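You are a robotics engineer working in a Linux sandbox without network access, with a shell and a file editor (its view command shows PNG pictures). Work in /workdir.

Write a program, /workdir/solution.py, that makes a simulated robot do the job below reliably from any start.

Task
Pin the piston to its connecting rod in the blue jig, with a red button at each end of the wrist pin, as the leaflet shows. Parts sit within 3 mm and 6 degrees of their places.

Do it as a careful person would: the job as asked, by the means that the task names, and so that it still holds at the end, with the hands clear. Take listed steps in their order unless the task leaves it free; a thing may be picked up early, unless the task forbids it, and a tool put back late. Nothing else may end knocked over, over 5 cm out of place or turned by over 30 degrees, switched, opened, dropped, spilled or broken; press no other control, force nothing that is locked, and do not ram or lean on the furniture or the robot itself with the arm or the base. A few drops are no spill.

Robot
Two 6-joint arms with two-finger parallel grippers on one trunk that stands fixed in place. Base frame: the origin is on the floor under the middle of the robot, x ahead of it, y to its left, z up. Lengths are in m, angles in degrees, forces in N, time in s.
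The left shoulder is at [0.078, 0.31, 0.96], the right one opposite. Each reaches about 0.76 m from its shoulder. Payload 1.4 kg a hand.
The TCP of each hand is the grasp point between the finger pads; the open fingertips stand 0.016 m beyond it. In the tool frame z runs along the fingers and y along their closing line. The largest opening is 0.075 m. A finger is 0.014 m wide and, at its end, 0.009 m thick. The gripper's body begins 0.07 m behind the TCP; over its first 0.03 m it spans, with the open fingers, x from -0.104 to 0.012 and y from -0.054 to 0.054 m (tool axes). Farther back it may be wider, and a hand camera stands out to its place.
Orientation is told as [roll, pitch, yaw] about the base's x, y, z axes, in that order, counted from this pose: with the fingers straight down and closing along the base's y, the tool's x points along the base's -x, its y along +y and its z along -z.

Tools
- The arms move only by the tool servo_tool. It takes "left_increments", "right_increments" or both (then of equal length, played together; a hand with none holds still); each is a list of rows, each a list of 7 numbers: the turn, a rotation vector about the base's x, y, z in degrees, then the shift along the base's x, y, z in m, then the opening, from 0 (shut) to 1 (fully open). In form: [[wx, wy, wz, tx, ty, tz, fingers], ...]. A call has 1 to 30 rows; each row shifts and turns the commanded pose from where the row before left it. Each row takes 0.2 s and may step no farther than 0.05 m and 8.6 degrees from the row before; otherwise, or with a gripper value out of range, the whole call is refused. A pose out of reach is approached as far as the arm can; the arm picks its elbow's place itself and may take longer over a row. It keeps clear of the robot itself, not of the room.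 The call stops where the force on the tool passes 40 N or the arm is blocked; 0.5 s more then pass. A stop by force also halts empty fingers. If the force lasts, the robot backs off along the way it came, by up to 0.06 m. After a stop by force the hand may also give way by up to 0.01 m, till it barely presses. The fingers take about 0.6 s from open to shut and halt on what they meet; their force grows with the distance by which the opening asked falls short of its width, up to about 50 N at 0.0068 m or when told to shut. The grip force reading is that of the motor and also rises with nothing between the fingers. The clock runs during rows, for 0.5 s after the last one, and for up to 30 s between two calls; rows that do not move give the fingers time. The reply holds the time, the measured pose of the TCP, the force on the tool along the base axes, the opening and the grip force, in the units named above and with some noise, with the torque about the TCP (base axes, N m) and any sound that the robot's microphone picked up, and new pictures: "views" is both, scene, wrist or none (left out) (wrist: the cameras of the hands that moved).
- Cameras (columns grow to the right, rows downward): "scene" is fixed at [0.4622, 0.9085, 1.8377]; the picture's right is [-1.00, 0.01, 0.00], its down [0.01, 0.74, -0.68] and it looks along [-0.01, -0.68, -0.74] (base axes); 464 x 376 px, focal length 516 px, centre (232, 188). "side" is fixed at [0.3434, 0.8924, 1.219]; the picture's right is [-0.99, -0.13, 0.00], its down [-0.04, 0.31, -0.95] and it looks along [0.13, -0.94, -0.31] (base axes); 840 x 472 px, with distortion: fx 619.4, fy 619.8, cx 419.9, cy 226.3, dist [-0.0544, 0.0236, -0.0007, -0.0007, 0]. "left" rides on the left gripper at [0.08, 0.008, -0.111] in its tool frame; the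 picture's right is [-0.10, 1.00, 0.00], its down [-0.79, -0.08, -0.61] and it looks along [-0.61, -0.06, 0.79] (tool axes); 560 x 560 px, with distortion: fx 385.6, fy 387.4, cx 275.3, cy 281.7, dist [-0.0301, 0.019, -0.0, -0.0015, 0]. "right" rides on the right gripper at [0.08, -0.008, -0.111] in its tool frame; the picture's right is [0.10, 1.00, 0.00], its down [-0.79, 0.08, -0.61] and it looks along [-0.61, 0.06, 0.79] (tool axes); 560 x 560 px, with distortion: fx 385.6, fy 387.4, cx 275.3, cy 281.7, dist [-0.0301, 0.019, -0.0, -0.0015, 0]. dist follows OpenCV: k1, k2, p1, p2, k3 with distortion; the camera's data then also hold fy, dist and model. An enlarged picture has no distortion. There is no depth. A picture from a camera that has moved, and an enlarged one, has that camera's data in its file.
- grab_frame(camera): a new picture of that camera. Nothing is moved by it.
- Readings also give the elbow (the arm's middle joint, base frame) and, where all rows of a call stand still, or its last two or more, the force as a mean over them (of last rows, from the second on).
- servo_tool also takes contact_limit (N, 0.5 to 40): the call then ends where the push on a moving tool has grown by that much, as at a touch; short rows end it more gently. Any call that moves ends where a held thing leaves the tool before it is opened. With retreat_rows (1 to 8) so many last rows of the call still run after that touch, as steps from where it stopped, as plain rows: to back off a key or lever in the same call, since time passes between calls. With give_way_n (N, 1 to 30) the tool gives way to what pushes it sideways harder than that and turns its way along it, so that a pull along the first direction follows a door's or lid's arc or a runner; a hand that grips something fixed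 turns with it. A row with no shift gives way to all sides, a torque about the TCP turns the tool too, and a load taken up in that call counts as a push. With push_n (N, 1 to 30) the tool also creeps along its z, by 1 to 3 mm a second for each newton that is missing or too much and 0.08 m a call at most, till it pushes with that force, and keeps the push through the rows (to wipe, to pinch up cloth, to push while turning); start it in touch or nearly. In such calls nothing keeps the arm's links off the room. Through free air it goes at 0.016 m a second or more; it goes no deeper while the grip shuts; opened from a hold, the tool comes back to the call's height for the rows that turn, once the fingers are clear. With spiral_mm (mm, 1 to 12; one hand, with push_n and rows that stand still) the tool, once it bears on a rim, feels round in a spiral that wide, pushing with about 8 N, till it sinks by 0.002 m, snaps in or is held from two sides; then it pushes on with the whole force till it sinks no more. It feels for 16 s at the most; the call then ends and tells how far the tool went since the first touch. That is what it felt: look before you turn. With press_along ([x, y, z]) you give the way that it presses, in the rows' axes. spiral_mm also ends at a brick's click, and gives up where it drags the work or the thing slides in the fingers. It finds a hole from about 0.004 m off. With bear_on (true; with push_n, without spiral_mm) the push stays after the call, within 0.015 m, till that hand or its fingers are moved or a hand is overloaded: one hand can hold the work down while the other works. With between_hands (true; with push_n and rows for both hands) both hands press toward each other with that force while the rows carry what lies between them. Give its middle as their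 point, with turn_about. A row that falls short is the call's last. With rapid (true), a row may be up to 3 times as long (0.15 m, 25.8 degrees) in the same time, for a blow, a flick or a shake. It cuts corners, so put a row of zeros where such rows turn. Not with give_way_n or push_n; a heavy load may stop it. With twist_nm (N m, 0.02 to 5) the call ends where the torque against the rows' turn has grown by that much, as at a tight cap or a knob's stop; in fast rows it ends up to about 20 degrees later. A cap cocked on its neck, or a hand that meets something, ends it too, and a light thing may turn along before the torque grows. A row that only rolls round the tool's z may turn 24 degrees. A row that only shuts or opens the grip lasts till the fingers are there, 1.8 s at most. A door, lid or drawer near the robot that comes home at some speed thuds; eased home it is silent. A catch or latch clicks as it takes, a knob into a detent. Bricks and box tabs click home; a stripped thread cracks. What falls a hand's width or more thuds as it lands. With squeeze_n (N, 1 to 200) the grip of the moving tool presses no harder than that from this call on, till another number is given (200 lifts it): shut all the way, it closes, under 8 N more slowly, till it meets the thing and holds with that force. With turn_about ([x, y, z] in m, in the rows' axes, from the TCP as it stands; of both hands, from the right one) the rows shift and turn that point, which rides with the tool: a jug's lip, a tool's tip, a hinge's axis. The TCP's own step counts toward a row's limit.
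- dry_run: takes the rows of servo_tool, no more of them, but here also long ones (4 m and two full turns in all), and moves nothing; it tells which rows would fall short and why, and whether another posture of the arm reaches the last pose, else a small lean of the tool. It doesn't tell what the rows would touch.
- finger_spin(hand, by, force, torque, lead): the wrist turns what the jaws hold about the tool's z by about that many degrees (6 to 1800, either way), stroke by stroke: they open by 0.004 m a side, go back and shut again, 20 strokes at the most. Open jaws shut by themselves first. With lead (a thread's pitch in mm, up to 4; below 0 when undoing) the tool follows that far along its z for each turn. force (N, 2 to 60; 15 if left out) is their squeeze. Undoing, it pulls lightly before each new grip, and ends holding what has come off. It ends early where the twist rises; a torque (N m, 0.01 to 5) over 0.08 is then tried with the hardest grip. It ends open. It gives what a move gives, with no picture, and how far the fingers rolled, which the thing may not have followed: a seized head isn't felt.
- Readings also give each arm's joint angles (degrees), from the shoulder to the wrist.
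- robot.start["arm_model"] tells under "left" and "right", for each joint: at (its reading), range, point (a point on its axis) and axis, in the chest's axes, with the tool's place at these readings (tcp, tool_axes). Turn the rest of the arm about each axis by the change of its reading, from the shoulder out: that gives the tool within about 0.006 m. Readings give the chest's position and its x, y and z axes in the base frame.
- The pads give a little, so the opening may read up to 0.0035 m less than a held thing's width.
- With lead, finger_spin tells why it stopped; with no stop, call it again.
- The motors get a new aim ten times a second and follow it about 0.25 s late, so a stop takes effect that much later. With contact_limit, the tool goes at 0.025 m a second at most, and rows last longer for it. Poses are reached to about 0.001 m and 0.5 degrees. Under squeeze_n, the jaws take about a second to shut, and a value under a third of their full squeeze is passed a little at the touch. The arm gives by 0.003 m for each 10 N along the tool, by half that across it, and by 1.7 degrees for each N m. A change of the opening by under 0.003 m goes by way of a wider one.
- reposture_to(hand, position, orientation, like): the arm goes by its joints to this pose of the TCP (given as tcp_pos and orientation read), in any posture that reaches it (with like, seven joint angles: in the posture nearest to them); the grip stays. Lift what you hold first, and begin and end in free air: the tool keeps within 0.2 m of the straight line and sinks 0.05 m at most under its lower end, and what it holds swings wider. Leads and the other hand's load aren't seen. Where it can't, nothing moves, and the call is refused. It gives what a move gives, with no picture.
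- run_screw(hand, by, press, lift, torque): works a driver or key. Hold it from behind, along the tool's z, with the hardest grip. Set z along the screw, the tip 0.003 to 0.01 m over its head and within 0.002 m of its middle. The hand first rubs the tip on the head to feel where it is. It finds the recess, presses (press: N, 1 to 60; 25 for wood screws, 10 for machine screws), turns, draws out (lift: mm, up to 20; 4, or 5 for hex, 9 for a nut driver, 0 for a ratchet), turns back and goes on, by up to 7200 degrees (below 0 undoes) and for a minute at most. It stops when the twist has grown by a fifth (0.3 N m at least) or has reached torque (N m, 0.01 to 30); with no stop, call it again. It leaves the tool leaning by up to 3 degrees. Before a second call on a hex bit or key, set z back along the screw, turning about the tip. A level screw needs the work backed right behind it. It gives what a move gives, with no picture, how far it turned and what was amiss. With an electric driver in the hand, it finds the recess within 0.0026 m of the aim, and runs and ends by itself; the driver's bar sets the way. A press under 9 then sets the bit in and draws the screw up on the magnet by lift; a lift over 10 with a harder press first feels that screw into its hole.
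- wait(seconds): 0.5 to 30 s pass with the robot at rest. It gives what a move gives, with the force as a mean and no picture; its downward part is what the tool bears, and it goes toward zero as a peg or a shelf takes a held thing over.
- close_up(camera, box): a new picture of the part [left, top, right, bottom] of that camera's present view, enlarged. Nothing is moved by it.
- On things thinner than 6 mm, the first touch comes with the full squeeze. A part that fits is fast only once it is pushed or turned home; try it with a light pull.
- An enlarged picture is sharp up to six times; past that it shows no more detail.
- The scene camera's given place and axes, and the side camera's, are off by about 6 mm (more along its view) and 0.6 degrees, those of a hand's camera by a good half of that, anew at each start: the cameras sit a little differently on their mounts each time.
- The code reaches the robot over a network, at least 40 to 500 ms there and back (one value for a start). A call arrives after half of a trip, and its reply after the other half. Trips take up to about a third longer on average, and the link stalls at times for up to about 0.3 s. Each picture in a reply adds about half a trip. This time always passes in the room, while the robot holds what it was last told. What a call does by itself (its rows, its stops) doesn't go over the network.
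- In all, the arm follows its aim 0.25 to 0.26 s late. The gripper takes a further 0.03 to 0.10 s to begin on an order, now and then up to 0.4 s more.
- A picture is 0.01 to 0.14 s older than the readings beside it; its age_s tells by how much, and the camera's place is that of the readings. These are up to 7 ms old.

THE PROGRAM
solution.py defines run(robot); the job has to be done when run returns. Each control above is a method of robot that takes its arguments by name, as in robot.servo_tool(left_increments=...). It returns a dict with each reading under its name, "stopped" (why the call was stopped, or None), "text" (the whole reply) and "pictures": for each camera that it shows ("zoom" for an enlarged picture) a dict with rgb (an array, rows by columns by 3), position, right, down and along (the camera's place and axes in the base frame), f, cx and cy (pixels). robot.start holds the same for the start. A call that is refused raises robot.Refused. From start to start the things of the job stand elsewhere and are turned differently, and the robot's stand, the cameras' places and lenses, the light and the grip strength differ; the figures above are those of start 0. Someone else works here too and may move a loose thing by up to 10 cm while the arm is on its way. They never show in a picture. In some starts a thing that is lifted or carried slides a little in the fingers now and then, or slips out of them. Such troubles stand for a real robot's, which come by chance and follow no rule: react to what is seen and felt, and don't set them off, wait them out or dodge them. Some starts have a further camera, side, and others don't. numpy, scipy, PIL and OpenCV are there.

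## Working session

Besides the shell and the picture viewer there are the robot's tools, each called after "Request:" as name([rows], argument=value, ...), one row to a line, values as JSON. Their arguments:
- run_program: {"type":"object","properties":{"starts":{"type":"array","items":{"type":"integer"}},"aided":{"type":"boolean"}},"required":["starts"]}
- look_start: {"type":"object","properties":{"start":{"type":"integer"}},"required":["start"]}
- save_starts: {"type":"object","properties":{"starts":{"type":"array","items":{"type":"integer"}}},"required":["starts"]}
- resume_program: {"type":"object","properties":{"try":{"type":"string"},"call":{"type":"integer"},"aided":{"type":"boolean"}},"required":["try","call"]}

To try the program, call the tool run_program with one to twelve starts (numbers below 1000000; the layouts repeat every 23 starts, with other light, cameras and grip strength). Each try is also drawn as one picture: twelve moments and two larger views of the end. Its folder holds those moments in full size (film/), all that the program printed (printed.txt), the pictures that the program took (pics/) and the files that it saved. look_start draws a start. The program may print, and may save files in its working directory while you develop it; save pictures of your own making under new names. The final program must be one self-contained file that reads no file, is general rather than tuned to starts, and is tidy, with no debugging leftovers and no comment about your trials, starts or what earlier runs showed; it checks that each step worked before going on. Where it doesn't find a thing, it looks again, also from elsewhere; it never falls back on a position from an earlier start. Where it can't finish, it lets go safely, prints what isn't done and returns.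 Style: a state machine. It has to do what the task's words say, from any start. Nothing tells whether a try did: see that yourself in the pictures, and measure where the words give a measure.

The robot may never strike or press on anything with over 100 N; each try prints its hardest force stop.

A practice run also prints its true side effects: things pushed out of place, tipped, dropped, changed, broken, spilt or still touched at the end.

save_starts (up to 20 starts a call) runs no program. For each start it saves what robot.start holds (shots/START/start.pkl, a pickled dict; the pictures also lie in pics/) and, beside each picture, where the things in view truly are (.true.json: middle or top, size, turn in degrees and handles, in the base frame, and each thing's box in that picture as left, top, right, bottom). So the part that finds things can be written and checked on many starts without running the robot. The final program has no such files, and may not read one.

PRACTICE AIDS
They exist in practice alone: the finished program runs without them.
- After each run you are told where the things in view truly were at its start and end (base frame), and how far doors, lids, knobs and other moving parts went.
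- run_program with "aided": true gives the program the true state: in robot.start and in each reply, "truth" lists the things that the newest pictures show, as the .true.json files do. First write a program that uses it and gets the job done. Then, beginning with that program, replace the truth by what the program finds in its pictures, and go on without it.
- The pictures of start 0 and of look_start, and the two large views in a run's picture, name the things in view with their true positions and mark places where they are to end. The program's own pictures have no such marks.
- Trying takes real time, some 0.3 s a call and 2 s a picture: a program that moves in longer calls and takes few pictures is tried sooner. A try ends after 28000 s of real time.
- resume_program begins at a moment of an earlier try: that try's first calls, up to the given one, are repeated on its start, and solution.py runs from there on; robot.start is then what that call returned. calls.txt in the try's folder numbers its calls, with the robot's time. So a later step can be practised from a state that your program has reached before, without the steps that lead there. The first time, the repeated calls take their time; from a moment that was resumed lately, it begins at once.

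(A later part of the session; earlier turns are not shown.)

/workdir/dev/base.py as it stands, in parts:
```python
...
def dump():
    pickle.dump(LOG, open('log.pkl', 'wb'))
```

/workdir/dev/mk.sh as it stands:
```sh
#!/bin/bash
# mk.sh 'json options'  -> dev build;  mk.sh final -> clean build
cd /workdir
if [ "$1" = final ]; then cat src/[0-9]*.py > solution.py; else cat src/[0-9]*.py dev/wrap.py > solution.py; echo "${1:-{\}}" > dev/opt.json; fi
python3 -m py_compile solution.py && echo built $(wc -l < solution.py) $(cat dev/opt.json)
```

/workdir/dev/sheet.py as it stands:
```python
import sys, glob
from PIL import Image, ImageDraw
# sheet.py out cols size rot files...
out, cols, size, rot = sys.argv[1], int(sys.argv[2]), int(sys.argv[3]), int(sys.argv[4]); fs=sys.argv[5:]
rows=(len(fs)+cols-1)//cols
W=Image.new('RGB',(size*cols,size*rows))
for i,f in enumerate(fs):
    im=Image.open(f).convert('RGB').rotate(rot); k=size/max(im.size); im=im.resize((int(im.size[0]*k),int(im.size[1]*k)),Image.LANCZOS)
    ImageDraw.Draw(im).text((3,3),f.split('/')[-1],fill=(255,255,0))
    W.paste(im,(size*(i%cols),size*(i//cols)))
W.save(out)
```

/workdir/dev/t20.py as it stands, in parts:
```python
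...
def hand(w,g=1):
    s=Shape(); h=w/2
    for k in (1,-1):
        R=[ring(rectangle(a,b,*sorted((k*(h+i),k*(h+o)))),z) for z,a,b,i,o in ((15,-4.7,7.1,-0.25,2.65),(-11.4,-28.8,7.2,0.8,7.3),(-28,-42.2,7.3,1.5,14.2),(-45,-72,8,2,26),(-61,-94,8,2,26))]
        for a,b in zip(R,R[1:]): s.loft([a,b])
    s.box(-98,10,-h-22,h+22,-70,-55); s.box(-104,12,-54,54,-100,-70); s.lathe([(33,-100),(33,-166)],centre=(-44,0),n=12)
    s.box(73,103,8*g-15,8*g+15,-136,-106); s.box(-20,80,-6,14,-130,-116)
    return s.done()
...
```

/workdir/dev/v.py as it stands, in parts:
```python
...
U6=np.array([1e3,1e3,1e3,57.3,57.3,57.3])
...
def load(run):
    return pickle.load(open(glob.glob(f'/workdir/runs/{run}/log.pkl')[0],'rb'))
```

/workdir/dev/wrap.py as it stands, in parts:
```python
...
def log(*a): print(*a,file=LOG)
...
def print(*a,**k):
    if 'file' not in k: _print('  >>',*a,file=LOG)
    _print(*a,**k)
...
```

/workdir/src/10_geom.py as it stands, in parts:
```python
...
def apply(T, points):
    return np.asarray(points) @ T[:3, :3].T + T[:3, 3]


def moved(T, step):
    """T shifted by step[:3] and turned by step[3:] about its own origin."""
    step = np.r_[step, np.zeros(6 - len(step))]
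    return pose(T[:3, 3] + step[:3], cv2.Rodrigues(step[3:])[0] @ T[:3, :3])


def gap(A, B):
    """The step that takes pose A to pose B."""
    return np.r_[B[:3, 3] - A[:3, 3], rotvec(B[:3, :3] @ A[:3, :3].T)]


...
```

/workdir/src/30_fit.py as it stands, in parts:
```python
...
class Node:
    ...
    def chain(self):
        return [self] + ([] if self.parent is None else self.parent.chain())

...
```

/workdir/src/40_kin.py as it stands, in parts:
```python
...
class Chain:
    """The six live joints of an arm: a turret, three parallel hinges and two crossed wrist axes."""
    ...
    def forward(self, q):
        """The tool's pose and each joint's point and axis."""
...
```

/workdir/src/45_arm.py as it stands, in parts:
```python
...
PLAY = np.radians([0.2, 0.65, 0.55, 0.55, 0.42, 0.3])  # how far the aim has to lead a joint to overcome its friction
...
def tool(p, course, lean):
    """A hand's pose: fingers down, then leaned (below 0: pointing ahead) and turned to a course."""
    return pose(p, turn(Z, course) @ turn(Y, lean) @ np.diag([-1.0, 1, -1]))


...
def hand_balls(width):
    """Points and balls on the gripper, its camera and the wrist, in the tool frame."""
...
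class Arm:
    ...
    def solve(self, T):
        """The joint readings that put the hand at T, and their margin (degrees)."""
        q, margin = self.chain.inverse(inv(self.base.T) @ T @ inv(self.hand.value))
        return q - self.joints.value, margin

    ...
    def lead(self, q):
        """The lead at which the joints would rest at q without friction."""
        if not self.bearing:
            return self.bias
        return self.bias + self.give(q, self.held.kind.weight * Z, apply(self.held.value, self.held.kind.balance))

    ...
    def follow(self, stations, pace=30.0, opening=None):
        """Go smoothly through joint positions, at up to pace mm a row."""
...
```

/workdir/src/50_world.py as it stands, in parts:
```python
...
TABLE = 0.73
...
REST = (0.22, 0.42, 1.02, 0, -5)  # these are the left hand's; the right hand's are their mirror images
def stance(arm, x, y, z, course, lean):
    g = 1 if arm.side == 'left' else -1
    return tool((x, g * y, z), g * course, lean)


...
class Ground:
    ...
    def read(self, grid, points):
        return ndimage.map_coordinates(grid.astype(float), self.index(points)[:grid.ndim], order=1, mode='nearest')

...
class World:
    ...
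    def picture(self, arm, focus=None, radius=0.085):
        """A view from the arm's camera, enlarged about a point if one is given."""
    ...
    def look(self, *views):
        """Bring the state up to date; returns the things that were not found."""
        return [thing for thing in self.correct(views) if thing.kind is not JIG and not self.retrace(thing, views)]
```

View /workdir/runs/016_start100/film.png

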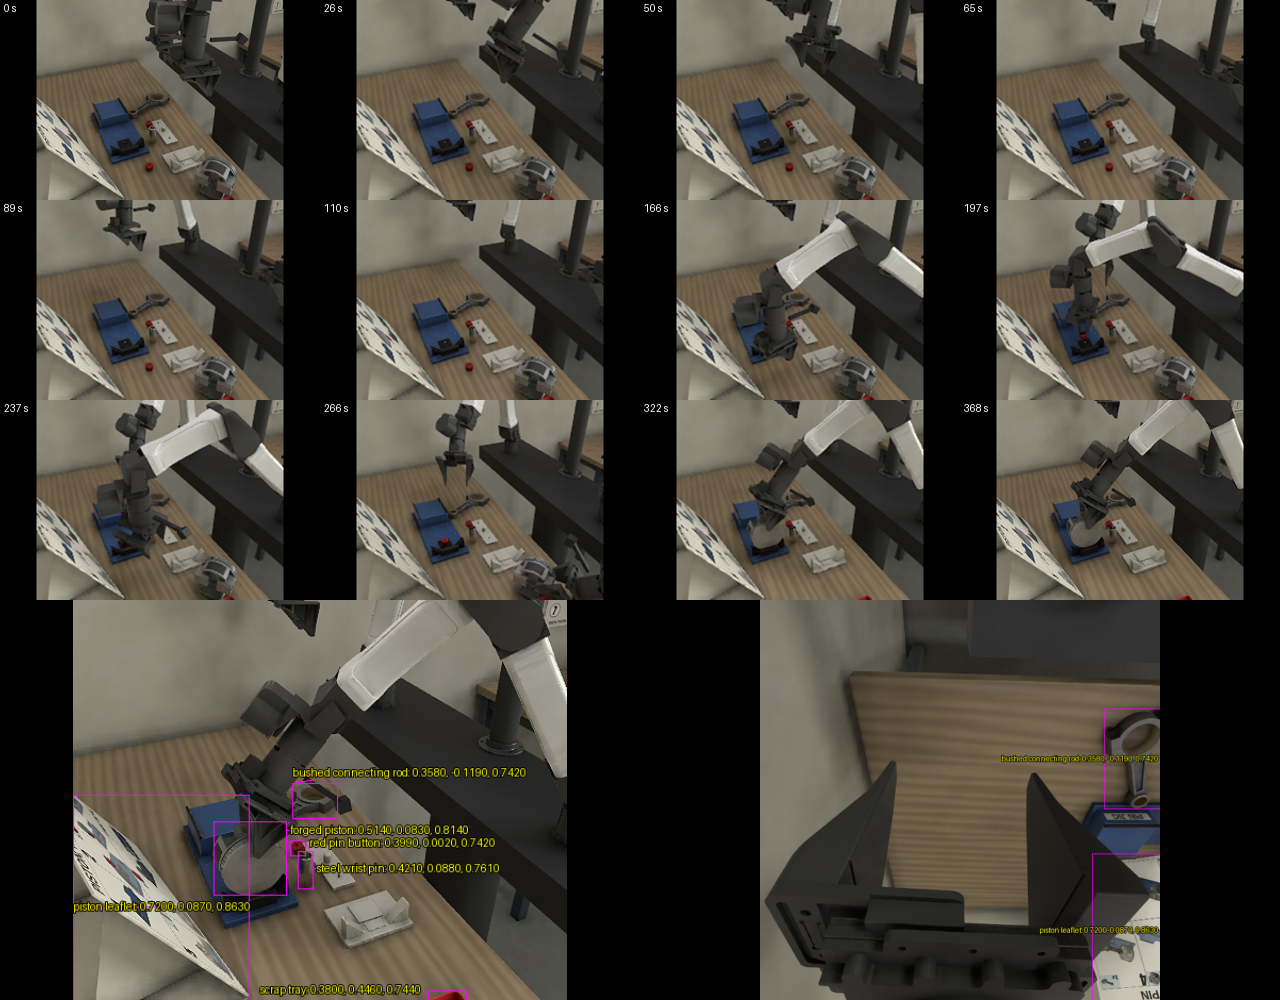

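```bash
cd /workdir/runs; cat > /workdir/dev/lg.sh <<'EOF'
#!/bin/bash
# lg.sh RUN from to : compact log between call numbers
awk -v a=${2:-0} -v b=${3:-9999} '{ if (match($0,/#[0-9]+/)) n=substr($0,RSTART+1,RLENGTH-1)+0; if (n>=a && n<=b) print }' /workdir/runs/$1*/log.txt | sed -E 's/ bias \[[^]]*\]//; s/\[ +/[/g; s/ +/ /g; s/\. / /g; s/\.\]/]/g; s/-0 /0 /g' | cut -c1-${W:-170}
EOF
chmod +x /workdir/dev/lg.sh; /workdir/dev/lg.sh 016_start100 28 135 | grep -v look; cd 016_start99; python3 ../../dev/sheet.py ../../pics/a.png 3 560 0 v031_0.jpg v033_0.jpg v039_0.jpg v043_0.jpg v052_0.jpg v052_1.jpg
```

```text
 follow #28 r left [-1 0.1 -1 0 0.4 0.7] w 74.8 F [1.9 1.1 1.4]
 follow #30 r left [2.3 -1.7 3.4 -0.7 -1.5 0.1] w 74.8 F [-1.2 0.4 -1.1]
 stock 59s jig [521.2 73.3 729.4] up0; piston [363.7 353.2 779.4] up90; cradle [373 200.1 730 ] up0; strip [371.5 55.5 730.6] up0; rod [436.7 -82.4 740.4] up1; button [48
== choose #30 t=110 cpu=61 step 0
== fetch #30 t=110 cpu=61 step 0
 route 1.9s l w23 (0.49 0.20 lean 3 to 14)->(0.52 0.07 lean 0 to 64)
 way l 0.1s to (0.49 0.20 lean 3 to 14) n1 lack 0
 follow #32 l left [-1.8 -0.3 -1.3 0.1 0.3 0.2] w 38.9 F [-4.7 2.1 0.6]
 nudge #34 l want [-2.3 -2.5 -33.7 -0.1 1.6 0 ] left [3.9 0.4 0.7 -0.2 -0.4 0 ] F [-1.1 0.2 -0.1]
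 nudge #36 l want [3 0 -17.6 -0.6 0.3 0 ] left [2.9 -0.7 -1.1 -0.3 -0.5 -0.1] F [-4.3 0.6 0.9]
 nudge #38 l want [4.6 1.2 -0.9 -0.1 -0.1 0.1] left [1 1.9 -0.9 -0.1 0 0.1] F [-1.2 -0.1 0.7]
 nudge #40 l want [1.1 1.9 -1.3 0 0 0.1] left [1.9 -0.4 -0.8 -0.3 -0.4 0 ] F [-5.8 0.9 0.2]
 press #42 l [0 0 0] moved [1.2 -1.3 0.2 -0.2 -0.4 -0.1] w 21.8 F [1.6 -0.1 0.4]
 follow #43 l left [0.9 -0.1 5 -0.1 -0.4 0 ] w 21.8 F [-3.8 0.9 -1.9]
== carry #43 t=166 cpu=65 step 0
 route 1.6s l w22 (0.49 0.20 lean 0 to -0)->(0.52 0.07 lean 0 to 4 back)
== present #44 t=166 cpu=67 step 0
 way r 0.2s to (0.41 -0.09 lean 48 to 60) n1 lack 0
 follow #46 r left [-0.5 0.8 1.6 0.1 -0.2 0 ] w 74.8 F [0.6 -0.9 2 ]
 way l 0.6s to (0.52 0.07 lean 0 to 4 back) n3 lack 0
 follow #48 l left [0.3 3 -4.6 0.4 0.1 0.1] w 21.8 F [0.7 0.9 0.6]
== seat #48 t=193 cpu=70 step 0
 offset depth 55.0 (mouth 9) aside [-0.4 -2.3 0 ] tilt 1.3
 nudge #51 l want [2.8 -0.2 -34.1 -0.4 1.2 0 ] left [-3.5 4.2 -2.7 0.8 0.6 0.3] F [-6.6 3 -0.4]
 offset depth 24.2 (mouth 9) aside [5.2 2.6 0 ] tilt 0.7
 nudge #54 l want [-2.4 5.1 -11.3 0.4 0.5 0 ] left [0 0.9 -2.2 0.2 0.1 -0.1] F [-0.3 -1 0.1]
 offset depth 14.5 (mouth 9) aside [1.3 -1 0 ] tilt 0.3
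 nudge #57 l want [0.9 1.4 -1.6 -0.2 -0.2 0 ] left [1.7 -0.4 3.1 -0.2 -0.2 0 ] F [9.5 -5.6 -1.2]
 offset depth 9.5 (mouth 9) aside [-1.1 -2.1 0 ] tilt 0.6
 nudge #60 l want [2 -0.8 3.4 -0.5 -0.2 0 ] left [-1.2 1.1 1.5 0.2 0.3 -0.1] F [3.4 -2.4 -1.1]
 offset depth 10.9 (mouth 9) aside [1 1 0] tilt 0.3
 nudge #63 l want [-1 0.9 2 0.2 0.2 0 ] left [-0.2 0.4 -0.2 0.1 0 0 ] F [7.2 -4.6 -0.8]
 offset depth 13.5 (mouth 9) aside [0.5 0.4 0 ] tilt 0.2
 nudge #66 l want [-0.5 0.4 -6 0.2 -0.1 0 ] left [0.1 -1.1 0.6 0 0.1 0 ] F [6.3 -3.8 0.3]
 offset depth 6.8 (mouth 9) aside [-0.8 -0.2 0 ] tilt 0.4
 nudge #69 l want [0.4 -0.7 -6 -0.2 0.3 0 ] left [-0.4 -0.5 -1.6 0.1 0.1 -0.1] F [-4.9 2.5 0.8]
 offset depth 3.3 (mouth 9) aside [-0.3 0.5 0 ] tilt 0.2
 nudge #72 l want [-0.4 -0.4 -5.3 0.1 0.2 0 ] left [-0.9 0.1 -2.7 0.1 0.1 -0.1] F [-3.5 2.5 0.1]
 offset depth 0.8 (mouth 9) aside [0 1 0] tilt 0.3
 press #75 l [0 0 0] moved [-0.3 -0.5 1.8 0.1 -0.1 -0.1] w 21.8 F [3.4 -2.4 -0.2]
 press #76 l [0 0 0] moved [-1.2 0.7 -2.2 0.1 0.2 0 ] w 33.6 F [2.2 -1.5 0.9]
 follow #77 l left [1.4 -0.7 5.4 -0.3 -0.6 0 ] w 33.6 F [0.6 -0.4 -1.3]
== check #77 t=226 cpu=80 step 0
 offset depth 1.1 (mouth 9) aside [0 0.1 0 ] tilt 0.9
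== choose #79 t=226 cpu=81 step 1
== fetch #79 t=226 cpu=81 step 1
 route 1.2s l w57 (0.32 0.39 lean 50 to -49 back)->(0.52 0.12 lean 40 to 4)
 way l 1.7s to (0.30 0.41 lean 50 to -49 back) n3 lack 0
 follow #83 l left [4.1 5.9 0.1 0.5 -0.3 0.1] w 73.1 F [1.2 -0.6 1.7]
 nudge #85 l want [12.3 -5 -32.2 -0.8 0.8 0.3] left [0.9 -0.9 1.3 -0.1 0 -0.2] F [-2.6 -2.7 2.6]
 nudge #87 l want [5.3 -7 -15.9 -0.2 -0.2 -0.3] left [-0.4 0 -4.1 0 0.9 -0.2] F [-2.1 2.3 2.8]
 nudge #89 l want [-1.1 -0.8 -4.6 -0.2 1.2 -0.3] left [-2.5 -1.4 -5 0.1 1 0.1] F [-2.8 -1.9 3.3]
 nudge #91 l want [-2.7 -1.1 -5.1 0.2 1 0.1] left [-2.7 -0.7 -4.4 0.2 1.2 0 ] F [-1.3 2.1 5.6]
 nudge #93 l want [-3 -1 -4.5 0 1.4 0 ] left [-3.1 -1 -4.5 0.1 1.4 0 ] F [-0.8 -2.3 6.5]
 press #94 l [0 0 0] moved [1.2 0.2 1.2 -0.4 -0.4 0.4] w 56.9 F [-0.1 -1 2 ]
 follow #95 l left [3 0.9 10 -0.5 -1.9 0.1] w 56.9 F [-0.2 -0.8 -8.1]
== carry #95 t=270 cpu=86 step 1
 route 1.3s l w57 (0.32 0.39 lean 50 to -50 back)->(0.51 0.12 lean 39 to 3)
== present #96 t=270 cpu=88 step 1
 way r 0.1s to (0.51 -0.02 lean 48 to 90) n1 lack 0
 follow #97 r left [-0.2 -0.6 -1.9 -0.3 0.3 -0.3] w 74.8 F [-6.6 -0.1 -0.6]
 way l 1.1s to (0.51 0.12 lean 39 to 3) n3 lack 9
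 way r 0.1s to (0.22 -0.42 lean 5 to 0) n1 lack 0
 follow #99 r left [-1.2 -0.3 1.1 0.1 0.1 0 ] w 74.8 F [2.1 -1.1 1.2]
 way l 0.9s to (0.51 0.12 lean 39 to 3) n3 lack 9
 follow #103 l left [4.4 -2.6 2.6 -0.7 -1 -0.8] w 56.9 F [-0.6 -0.6 -3.8]
== seat #103 t=314 cpu=90 step 1
 offset depth 54.0 (mouth 18) aside [-6.4 -3.8 0 ] tilt 1.4
 nudge #106 l want [4.5 -4.3 -24.1 -1.2 0.1 -0.8] left [-0.3 -2.5 0.8 -0.7 0.1 -0.7] F [-0.5 0 -3.7]
 offset depth 28.5 (mouth 18) aside [-2.4 0.4 0 ] tilt 0.8
 nudge #109 l want [-0.3 -1.3 -6.6 -0.7 -0.1 -0.3] left [-0.7 -0.6 -2.1 -0.3 0 -0.6] F [0.4 -0.1 -3.7]
 offset depth 22.7 (mouth 18) aside [-1.4 -1.9 0 ] tilt 2.4
 nudge #112 l want [-1.3 -1.1 -1.1 0 -2.3 -0.5] left [0.2 1.1 7.6 0 -0.4 -0.3] F [3.4 -3.4 -5.5]
 offset depth 10.2 (mouth 18) aside [-0.8 -3.2 0 ] tilt 3.2
 nudge #115 l want [-1.4 -0.7 11.2 0.2 -3.2 -0.4] left [1.6 0.6 7.1 -0.1 -0.9 -0.2] F [3.3 -0.5 -5.9]
 offset depth 14.2 (mouth 18) aside [-0.8 -2.8 0 ] tilt 1.2
 nudge #118 l want [1.2 -0.4 7.5 -0.1 -1.1 -0.3] left [1.5 0.1 5.1 -0.2 -0.4 -0.2] F [0 -0.7 -5.6]
 offset depth 16.9 (mouth 18) aside [-0.8 -2.1 0 ] tilt 0.5
 nudge #121 l want [1.7 -0.3 5 -0.2 -0.3 -0.3] left [1.7 0.3 4 -0.3 -0.2 -0.2] F [-0.7 0.4 -7.1]
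 offset depth 17.9 (mouth 18) aside [-0.2 -2.3 0 ] tilt 0.5
 nudge #124 l want [1.7 0.4 -6.1 -0.2 -0.4 -0.2] left [-1.4 1.9 -5.5 0.3 0.9 0.1] F [1.7 -1.4 -3 ]
 offset depth 17.8 (mouth 18) aside [2.4 2.4 0 ] tilt 1.0
 nudge #127 l want [-1.2 1.9 -5.7 0.2 1 0.1] left [-1.5 0.2 -5.1 0.1 0.8 -0.1] F [-3.2 0.2 -4.7]
 offset depth 17.7 (mouth 18) aside [2.3 3.2 0 ] tilt 1.8
 nudge #130 l want [-0.7 1.9 -5.5 0.1 1.8 -0.1] left [-1.2 0.4 -7.5 0.1 1.1 0 ] F [-4 1.8 -5.2]
 offset depth 18.7 (mouth 18) aside [0.8 1.9 0 ] tilt 1.0
 nudge #133 l want [-0.5 0.6 -5.7 0.1 1 0 ] left [-0.4 0.6 -6.5 0 0.8 0 ] F [-2.9 0.2 -5.4]
 offset depth 19.2 (mouth 18) aside [0.3 0.7 0 ] tilt 0.1
```

View /workdir/pics/a.png

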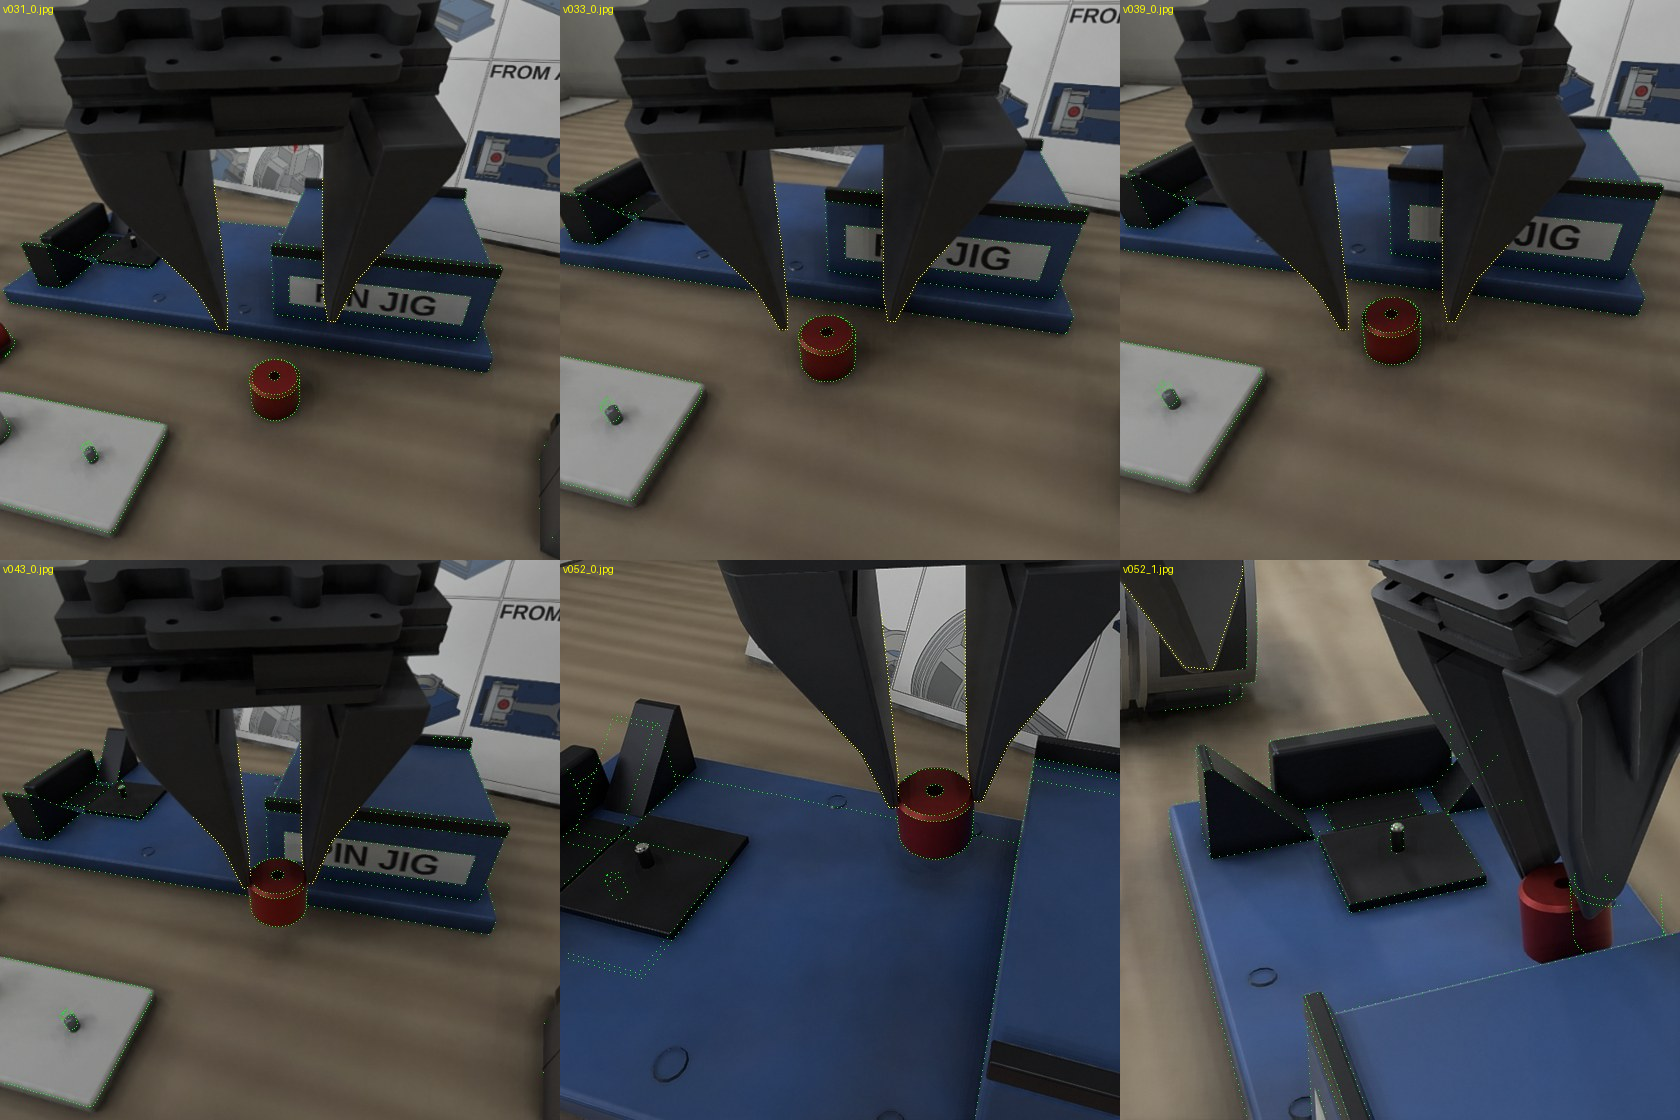

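```bash
cd /workdir; grep -il "dith\|shake\|wiggle" dev/e*.py; for f in 9 10 11; do echo "--- e$f"; sed -n '/^def run/,$p' dev/e$f.py | cut -c1-200 | head -24; done
```

```text
--- e9
def run(robot):
    K=Chain(robot.start,'left'); log=[]; S={'aim':handpose(robot.start,'left')}
    def send(qs,tag,hold=2,**kw):
        rows=[]
        for q in qs:
            T=K.forward(q)[0]; g=gap(S['aim'],T); rows.append([*np.degrees(g[3:]),*g[:3],1.0]); S['aim']=T
        r=robot.servo_tool(left_increments=[list(map(float,x)) for x in rows+[[0]*6+[1]]*hold],**kw); log.append((tag,q,r))
    q0=K.inverse(S['aim'])[0]
    send([q0],'zero'); send([q0],'zero')
    q1=K.inverse(pose([0.5,0.1,0.9],turn(Z,-25)@turn(Y,-35)@np.diag([-1.,1,-1])))[0]
    send(np.linspace(q0,q1,16)[1:],'go')
    for k in range(4): send([q1],'still')
    for k in range(3): log.append(('wait',q1,robot.wait(seconds=5)))
    for j in range(6):
        for a in [*range(1,9),*range(7,-9,-1),*range(-7,1)]:
            send([q1+np.radians(0.35*a)*np.eye(6)[j]],f'j{j}',hold=0,contact_limit=30)
    for k in range(3): log.append(('wait',q1,robot.wait(seconds=5)))
    pickle.dump((robot.start,log),open('log.pkl','wb'))
--- e10
def run(robot):
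    K=Chain(robot.start,'left'); log=[]; S={'aim':handpose(robot.start,'left')}
    def send(qs,tag,hold=2,**kw):
        rows=[]
        for q in qs:
            T=K.forward(q)[0]; g=gap(S['aim'],T); rows.append([*np.degrees(g[3:]),*g[:3],1.0]); S['aim']=T
        r=robot.servo_tool(left_increments=[list(map(float,x)) for x in rows+[[0]*6+[1]]*hold],**kw); log.append((tag,q,r))
    q0=K.inverse(S['aim'])[0]
    send([q0],'zero'); send([q0],'zero')
    q1=K.inverse(pose([0.5,0.1,0.9],turn(Z,-25)@turn(Y,-35)@np.diag([-1.,1,-1])))[0]
    send(np.linspace(q0,q1,16)[1:],'go')
    for name,kw in (('plain',{}),('give',dict(give_way_n=30)),('rapid',dict(rapid=True)),('twist',dict(twist_nm=5)),('plain2',{})):
        for j in (5,2):
            for a in [*range(1,6),*range(4,-6,-1),*range(-4,1)]:
                send([q1+np.radians(0.5*a)*np.eye(6)[j]],name,hold=0,**kw)
        for k in range(6): send([q1],name+'zero',hold=0)
    pickle.dump((robot.start,log),open('log.pkl','wb'))
--- e11
def run(robot):
    L,R=A(robot,'left'),A(robot,'right'); shots=[]
    def shot(c): shots.append((c,L.q,R.q,L.r,R.r,robot.grab_frame(camera=c)))
    L.go(tool([0.22,0.42,1.02],0,-5)); R.go(tool([0.22,-0.42,1.02],0,-5))
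    for c in robot.start['pictures']:
        if c in ('scene','side'): shot(c)
    for a,g,views in ((L,1,[(0.36,0.22,1.02,-25,-28),(0.47,0.33,0.98,-85,-22),(0.34,0.08,0.99,35,-22),(0.28,0.30,1.02,0,-12)]),(R,-1,[(0.36,-0.14,1.02,25,-28),(0.47,-0.25,0.98,85,-22),(0.34,-0.05,0.99
        for x,y,z,h,lean in views: a.go(tool([x,y,z],h,lean)); shot(a.side)
        a.go(tool([0.22,0.42*g,1.02],0,-5))
    rng=np.random.default_rng(1); P=tool([0.52,0.1,0.88],-25,-35); L.go(moved(P,[0,0,0.03]))
    for k in range(4):
        T=moved(P,np.r_[rng.normal(0,0.004,2),0.012])
        L.go(moved(T,[0,0,0.02]),'up')
        for i in range(8):
            L.go(T,f'fine{i}',0.004,False)
            if np.linalg.norm(L.err(T)[:3])<0.0008: break
        for i in range(1,5): L.go(moved(T,[0,0,-0.003*i]),f'down{i}',0.004,False)
    pickle.dump((robot.start,shots,L.log,R.log),open('log.pkl','wb'))
```

```bash
cd /workdir; cat > dev/s1.py <<'EOF'
W=JOB.world; L,Rr=W.arms; D=[]; rng=np.random.default_rng(0)
def send(A,aims,tag,**kw):
    poses=[A.chain.forward(q)[0] for q in (A.aim,*aims)]; st=[gap(a,b) for a,b in zip(poses,poses[1:])]
    rows=[[*np.degrees(s[3:]).tolist(),*s[:3].tolist(),1.0] for s in st]; q0=A.q
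    r=W.robot.servo_tool(**{A.side+'_increments':rows},**kw); A.read(r); A.aim=aims[-1]
    D.append((tag,A.aim,q0,A.q,r[A.side+'_contact_force'],r[A.side+'_torque'],r['t'],r[A.side+'_tcp_pos'],r['text'] if len(D)<2 else ''))
q1=L.solve(tool((0.52,0.1,0.9),-25,-35))[0]; L.follow([q1])
def target(): return L.solve(moved(tool((0.52,0.1,0.9),-25,-35),np.r_[rng.normal(0,0.002,3),rng.normal(0,0.005,3)]))[0]
for k in range(24):
    q=target(); send(L,np.linspace(L.aim,q+np.sign(q-L.q)*PLAY,4)[1:],'play',give_way_n=30)
for name,amps,rep in (('d2',np.linspace(1.5,0.6,10),2),('d1',np.linspace(2.0,0.5,16),1),('d3',np.linspace(1.4,0.7,6),3),('d1b',np.linspace(3.0,0.6,24),1)):
    for k in range(14):
        q=target(); send(L,[q+(-1)**i*a*PLAY*[1,1,-1,1,1,1] for i,a in enumerate(amps) for _ in range(rep)]+[q],name,give_way_n=30)
for k in range(14):
    q=target(); send(L,np.linspace(L.aim,q,4)[1:],'plain')
pickle.dump((D,L.chain),open('d.pkl','wb')) if 0 else pickle.dump(D,open('d.pkl','wb'))
L.aim=L.aim; L.follow([L.solve(stance(L,*REST))[0]])
for course,lean,x in ((0,0,0.42),(0,-20,0.45),(0,-40,0.5),(0,-52,0.52),(0,-62,0.55),(90,20,0.4),(90,35,0.4),(90,45,0.4),(90,55,0.4)):
    T=tool((x,-0.27,0.80),course,lean); q,m=Rr.solve(T)
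    if m<2: log('skip',course,lean); continue
    Rr.follow([Rr.solve(moved(T,0.04*Z))[0],q]); W.look(W.picture(Rr))
    Rr.follow([Rr.solve(moved(T,-0.085*Z))[0]],5); Rr.bias=Rr.bias*0; W.look(W.picture(Rr)); H=Rr.hand.T
    b=hand_balls(75); zs=apply(H,b[:,:3])[:,2]-b[:,3]-TABLE
    log('SUPPORT',course,lean,'down in tool',-H[2,:3]*100,'tcp height %.1f'%((H[2,3]-TABLE)*1e3),'model gap %.1f'%(zs.min()*1e3),b[zs.argmin()]*1e3,W.robot.last['right_tcp_pos'])
    Rr.follow([Rr.solve(moved(T,0.04*Z))[0]])
EOF
dev/mk.sh '{"resume":"/workdir/runs/016_start99/cp_28.pkl","script":"/workdir/dev/s1.py"}'
```

```text
built 1847 {"resume":"/workdir/runs/016_start99/cp_28.pkl","script":"/workdir/dev/s1.py"}
```

Request:
resume_program(try="016_start99", call=28, aided=true)

```text
start 99: the program ran to its end; ended at 489 s after 104 calls; force stops 0; side effects: none; picture: runs/017_start99/film.png
truly, at the start (base frame, m): red pin button middle [0.461, 0.208, 0.741], turned -95.0 degrees; forged piston middle [0.518, 0.348, 0.78], turned -2.0 degrees; bushed connecting rod middle [0.369, -0.091, 0.742], turned -16.0 degrees; steel wrist pin middle [0.331, 0.1, 0.761], turned -19.0 degrees; red pin button middle [0.464, 0.044, 0.739], turned -80.0 degrees; scrap tray middle [0.425, 0.53, 0.744], turned -90.0 degrees
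truly, at the end (base frame, m): red pin button middle [0.461, 0.208, 0.741], turned -95.0 degrees; forged piston middle [0.518, 0.348, 0.78], turned -2.0 degrees; bushed connecting rod middle [0.369, -0.091, 0.742], turned -16.0 degrees; steel wrist pin middle [0.331, 0.1, 0.761], turned -19.0 degrees; red pin button middle [0.464, 0.044, 0.739], turned -80.0 degrees; scrap tray middle [0.425, 0.53, 0.744], turned -90.0 degrees; black cover nut middle [0.507, 0.677, 0.827], turned -90.0 degrees
Traceback (most recent call last):
  File "solution.py", line 1844, in run
    if OPT.get('script'): exec(open(OPT['script']).read(),globals())
                          ~~~~^^^^^^^^^^^^^^^^^^^^^^^^^^^^^^^^^^^^^^
  File "<string>", line 24, in <module>
KeyError: 'right_tcp_pos'
```

```bash
cd /workdir; cat > dev/a1.py <<'EOF'
exec(open('/workdir/dev/v.py').read())
D=pickle.load(open(glob.glob('/workdir/runs/'+sys.argv[1]+'*/d.pkl')[0],'rb')); K=Chain(load('014_start100')[0],'left')
print(D[0][-1][:900])
def J(q):
    T,p,a=K.forward(q); return np.vstack([np.cross(a,T[:3,3]-p).T,a.T])
tags=list(dict.fromkeys(d[0] for d in D))
for t in tags:
    d=[x for x in D if x[0]==t]; lead=np.array([x[1]-x[3] for x in d]); mv=np.array([x[3]-x[2] for x in d])
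    if t=='play':
        for j in range(6):
            m=abs(mv[:,j])>np.radians(0.12); A=np.c_[np.sign(mv[m,j]),np.ones(m.sum())]; c=np.linalg.lstsq(A,lead[m,j],rcond=None)[0]
            tau=np.array([J(x[3]).T@np.r_[x[4],x[5]] for x in d])[:,j]; k=np.polyfit(lead[:,j],tau,1)
            print(j,'play,bias',np.degrees(c),'res',np.degrees((lead[m,j]-A@c).std()).round(3),'K',k,(tau-np.polyval(k,lead[:,j])).std().round(3))
    else: print(t,'mean',np.degrees(lead.mean(0)),'sd',np.degrees(lead.std(0)),'cart sd',((lead-lead.mean(0))@J(d[0][3]).T*U6).std(0),'dt',np.diff([x[6] for x in d]).mean())
EOF
python3 dev/a1.py 017; sed -i "s/,W.robot.last\['right_tcp_pos'\])/)/" dev/s1.py; sed -n '1p;19,$p' dev/s1.py > dev/s2.py; head -3 dev/s2.py; dev/mk.sh '{"resume":"/workdir/runs/016_start99/cp_28.pkl","script":"/workdir/dev/s2.py"}'
```

```text
t: 117.4
left_tcp_pos: [0.5281, 0.0937, 0.9044]
left_orientation: [-1.2, -36.7, -25.1]
left_contact_force: [0.3, -0.6, 0.9]
left_torque: [0.04, 0.03, 0.02]
left_width: 0.075
left_grasp_force: 0.0
left_joint angles: [23.1, 31.9, 0.0, 85.9, 25.6, 87.6, -1.6]
left_elbow: [0.207, 0.2364, 1.1819]
right_tcp_pos: [0.2173, -0.4199, 1.015]
right_orientation: [0.4, -4.3, 0.2]
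right_contact_force: [0.3, 0.3, -0.5]
right_torque: [-0.1, 0.03, -0.09]
right_width: 0.075
right_grasp_force: 0.1
right_joint angles: [-32.5, -10.8, 0.0, 105.5, 81.9, 87.4, -32.6]
right_elbow: [0.0358, -0.2807, 1.2204]
left joints allow a turn about the tool's z of: [120.0, -120.0]
chest position: [0.0009, -0.0002, 0.961]
chest axes: [[1.0, 0.0, 0.0], [0.0, 1.0, 0.0], [0.0, 0.0, 1.0]]
0 play,bias [0.196 0.034] res 0.079 K [-32.488   0.017] 0.254
1 play,bias [ 0.962 -0.089] res 0.188 K [21.802  0.171] 0.502
2 play,bias [ 0.512 -0.051] res 0.16 K [-159.719    0.199] 0.852
3 play,bias [ 0.395 -0.146] res 0.24 K [105.845   0.481] 0.961
4 play,bias [ 0.43  -0.018] res 0.154 K [ 1.487 -0.   ] 0.084
5 play,bias [ 0.287 -0.062] res 0.097 K [-7.686 -0.013] 0.046
d2 mean [ 0.09  -0.055 -0.154 -0.113  0.086 -0.02 ] sd [0.074 0.222 0.146 0.15  0.074 0.1  ] cart sd [0.794 0.657 2.219 0.108 0.28  0.074] dt 5.107692307692308
d1 mean [ 0.174 -0.038 -0.134 -0.223  0.194  0.079] sd [0.057 0.258 0.087 0.078 0.08  0.096] cart sd [0.453 0.444 2.209 0.122 0.267 0.089] dt 4.323076923076925
d3 mean [ 0.167  0.166 -0.289 -0.168  0.319  0.059] sd [0.068 0.245 0.171 0.184 0.083 0.07 ] cart sd [0.616 0.563 2.257 0.111 0.286 0.068] dt 4.700000000000002
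d1b mean [ 0.25   0.084 -0.139 -0.312  0.445  0.152] sd [0.052 0.053 0.111 0.153 0.102 0.062] cart sd [0.551 0.534 0.667 0.111 0.122 0.078] dt 5.915384615384614
plain mean [ 0.26   0.538 -0.385 -0.222  0.309  0.173] sd [0.148 0.425 0.525 0.642 0.178 0.319] cart sd [1.072 1.171 2.499 0.174 0.367 0.249] dt 1.6846153846153873
W=JOB.world; L,Rr=W.arms; D=[]; rng=np.random.default_rng(0)
    T=tool((x,-0.27,0.80),course,lean); q,m=Rr.solve(T)
    if m<2: log('skip',course,lean); continue
built 1847 {"resume":"/workdir/runs/016_start99/cp_28.pkl","script":"/workdir/dev/s2.py"}
```

```bash
cd /workdir; sed -i '1a for course,lean,x in ((0,0,0.42),(0,-20,0.45),(0,-40,0.5),(0,-52,0.52),(0,-62,0.55),(90,20,0.4),(90,35,0.4),(90,45,0.4),(90,55,0.4)):' dev/s2.py; cat > dev/a2.py <<'EOF'
exec(open('/workdir/dev/v.py').read())
for n in range(92,104):
    st,shots,LL,RL=load(f'01[45]_start{n}')
    i=[k for k,x in enumerate(LL) if x[0]=='up'][0]
    lead=np.array([x[2]-x[3] for x in LL[i:]]); mv=np.diff([x[3] for x in LL[i-1:]],axis=0); out=[]
    for j in range(6):
        m=abs(mv[:,j])>np.radians(0.12); A=np.c_[np.sign(mv[m,j]),np.ones(m.sum())]; c=np.linalg.lstsq(A,lead[m,j],rcond=None)[0]
        out.append((*np.degrees(c),np.degrees((lead[m,j]-A@c).std())))
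    out=np.array(out).T; np.set_printoptions(precision=2); print(n,out[0],out[1],out[2])
D=pickle.load(open('/workdir/runs/017_start99/d.pkl','rb'))[:24]
for j in (1,2,3):
    print(j,' '.join('%.1f:%.2f'%(np.degrees(d[3]-d[2])[j],np.degrees(d[1]-d[3])[j]) for d in D))
EOF
python3 dev/a2.py
```

```text
92 [0.13 0.96 0.49 0.49 0.43 0.22] [-0.   -0.   -0.15 -0.04  0.05 -0.01] [0.2  0.21 0.25 0.31 0.23 0.15]
93 [0.22 0.99 0.48 0.47 0.3  0.3 ] [-0.24 -0.22  0.02 -0.05 -0.18 -0.18] [0.21 0.14 0.25 0.29 0.18 0.12]
94 [0.14 0.94 0.47 0.58 0.3  0.24] [ 0.07 -0.43  0.51 -0.38 -0.08  0.  ] [0.08 0.15 0.31 0.3  0.12 0.12]
95 [0.2  0.98 0.45 0.63 0.4  0.29] [-0.13 -0.12  0.01 -0.2  -0.18 -0.11] [0.12 0.11 0.24 0.29 0.16 0.12]
96 [0.19 0.9  0.51 0.51 0.42 0.34] [ 0.07 -0.17 -0.13 -0.08 -0.04  0.02] [0.14 0.11 0.23 0.26 0.17 0.11]
97 [0.19 0.92 0.46 0.5  0.4  0.24] [-0.03 -0.4   0.08  0.03  0.03 -0.03] [0.17 0.15 0.2  0.3  0.16 0.12]
98 [0.21 0.93 0.47 0.49 0.35 0.34] [-0.05 -0.25  0.26 -0.31 -0.12 -0.01] [0.11 0.15 0.27 0.26 0.15 0.19]
99 [0.18 0.99 0.56 0.4  0.42 0.27] [-0.01 -0.06 -0.43  0.21 -0.06 -0.05] [0.07 0.15 0.27 0.29 0.17 0.06]
100 [0.12 0.91 0.51 0.45 0.34 0.24] [-0.1  -0.28 -0.05 -0.05 -0.05 -0.02] [0.12 0.16 0.24 0.26 0.12 0.12]
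101 [0.15 0.93 0.59 0.48 0.3  0.31] [-0.02 -0.17 -0.18  0.07 -0.17  0.05] [0.17 0.12 0.24 0.27 0.14 0.17]
102 [0.18 0.94 0.39 0.52 0.39 0.28] [-0.08 -0.28  0.25 -0.36 -0.07 -0.19] [0.11 0.13 0.23 0.23 0.12 0.12]
103 [0.2  0.95 0.52 0.48 0.31 0.35] [-0.03 -0.2  -0.14  0.05 -0.13 -0.05] [0.15 0.1  0.26 0.3  0.14 0.12]
1 0.1:0.65 0.2:0.77 -0.4:-1.26 0.2:0.73 0.1:0.92 -0.1:-0.82 0.0:-1.00 0.3:1.09 0.3:0.51 -0.8:-1.16 0.1:0.70 0.1:0.92 0.1:0.71 -0.2:-0.91 -0.2:-0.98 0.0:0.70 0.2:1.15 -0.1:-0.58 -0.2:-1.05 0.8:0.83 -0.2:-0.73 -0.5:-1.08 0.3:1.03 -0.4:-1.24
2 0.5:0.26 -0.2:-0.43 2.0:0.64 -1.6:-0.86 -0.6:-0.32 0.6:0.59 0.1:0.46 -1.6:-0.71 0.1:0.88 2.3:0.40 -1.9:-0.55 0.2:0.50 -0.5:-0.46 1.7:0.45 0.4:0.23 -0.4:-0.59 -0.4:-0.77 -0.6:-0.25 2.0:0.43 -3.2:-0.69 1.6:0.37 1.4:0.68 -2.2:-0.58 2.1:0.52
3 -0.7:-0.06 -0.4:-0.36 -0.4:-0.73 1.2:0.49 -0.5:-0.54 1.2:-0.18 -0.7:-0.63 1.1:0.45 -0.6:-0.84 -1.2:-0.39 1.8:0.25 -1.0:-0.56 0.8:0.10 -1.3:-0.51 0.3:0.47 -0.4:-0.44 0.3:0.27 0.9:-0.32 -1.4:-0.61 2.2:0.44 -1.9:-0.34 -0.6:-0.81 1.9:0.52 -0.9:-0.75
```

Request:
resume_program(try="016_start99", call=28, aided=true)

```text
start 99: the program ran to its end; ended at 240 s after 38 calls; force stops 0; side effects: none; picture: runs/018_start99/film.png
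truly, at the start (base frame, m): red pin button middle [0.461, 0.208, 0.741], turned -95.0 degrees; forged piston middle [0.518, 0.348, 0.78], turned -2.0 degrees; bushed connecting rod middle [0.369, -0.091, 0.742], turned -16.0 degrees; steel wrist pin middle [0.331, 0.1, 0.761], turned -19.0 degrees; red pin button middle [0.464, 0.044, 0.739], turned -80.0 degrees; scrap tray middle [0.425, 0.53, 0.744], turned -90.0 degrees
truly, at the end (base frame, m): red pin button middle [0.461, 0.208, 0.741], turned -95.0 degrees; forged piston middle [0.518, 0.348, 0.78], turned -2.0 degrees; bushed connecting rod middle [0.369, -0.091, 0.742], turned -16.0 degrees; steel wrist pin middle [0.331, 0.1, 0.761], turned -19.0 degrees; red pin button middle [0.464, 0.044, 0.739], turned -80.0 degrees; scrap tray middle [0.425, 0.53, 0.744], turned -90.0 degrees; black cover nut middle [0.507, 0.677, 0.827], turned -90.0 degrees
ine 1001, in follow
    self.drive(aims, opening)
    ~~~~~~~~~~^^^^^^^^^^^^^^^
  File "solution.py", line 977, in drive
    reply = self.robot.servo_tool(**{self.side + '_increments': rows[first:first + 30]}, give_way_n=30)
  File "solution.py", line 1751, in call
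    s.n+=1; rep=f(**kw); s.t=rep.get('t',s.t); s.last=rep
                ~^^^^^^
    return self._answer()
           ~~~~~~~~~~~~^^
Refused: row 1 steps farther than a row can; nothing moved
```

```bash
cd /workdir; grep -E "SUPPORT|skip|!!|Error" runs/018*/log.txt
```

```text
SUPPORT 0 0 down in tool [  0.1   0.5 100. ] tcp height 16.3 model gap 0.0 [ 7.1 46.5 16.   0. ]
SUPPORT 0 -20 down in tool [34.3  0.5 93.9] tcp height 16.2 model gap -1.5 [ 7.1 46.5 16.   0. ]
SUPPORT 0 -40 down in tool [65.4  0.6 75.6] tcp height 14.5 model gap -2.5 [ 7.1 46.5 16.   0. ]
SUPPORT 0 -52 down in tool [82.5  0.5 56.5] tcp height 13.9 model gap -7.1 [  88.    8. -118.   15.]
SUPPORT 0 -62 down in tool [82.7  0.  56.2] tcp height 14.8 model gap -6.6 [  88.    8. -118.   15.]
```

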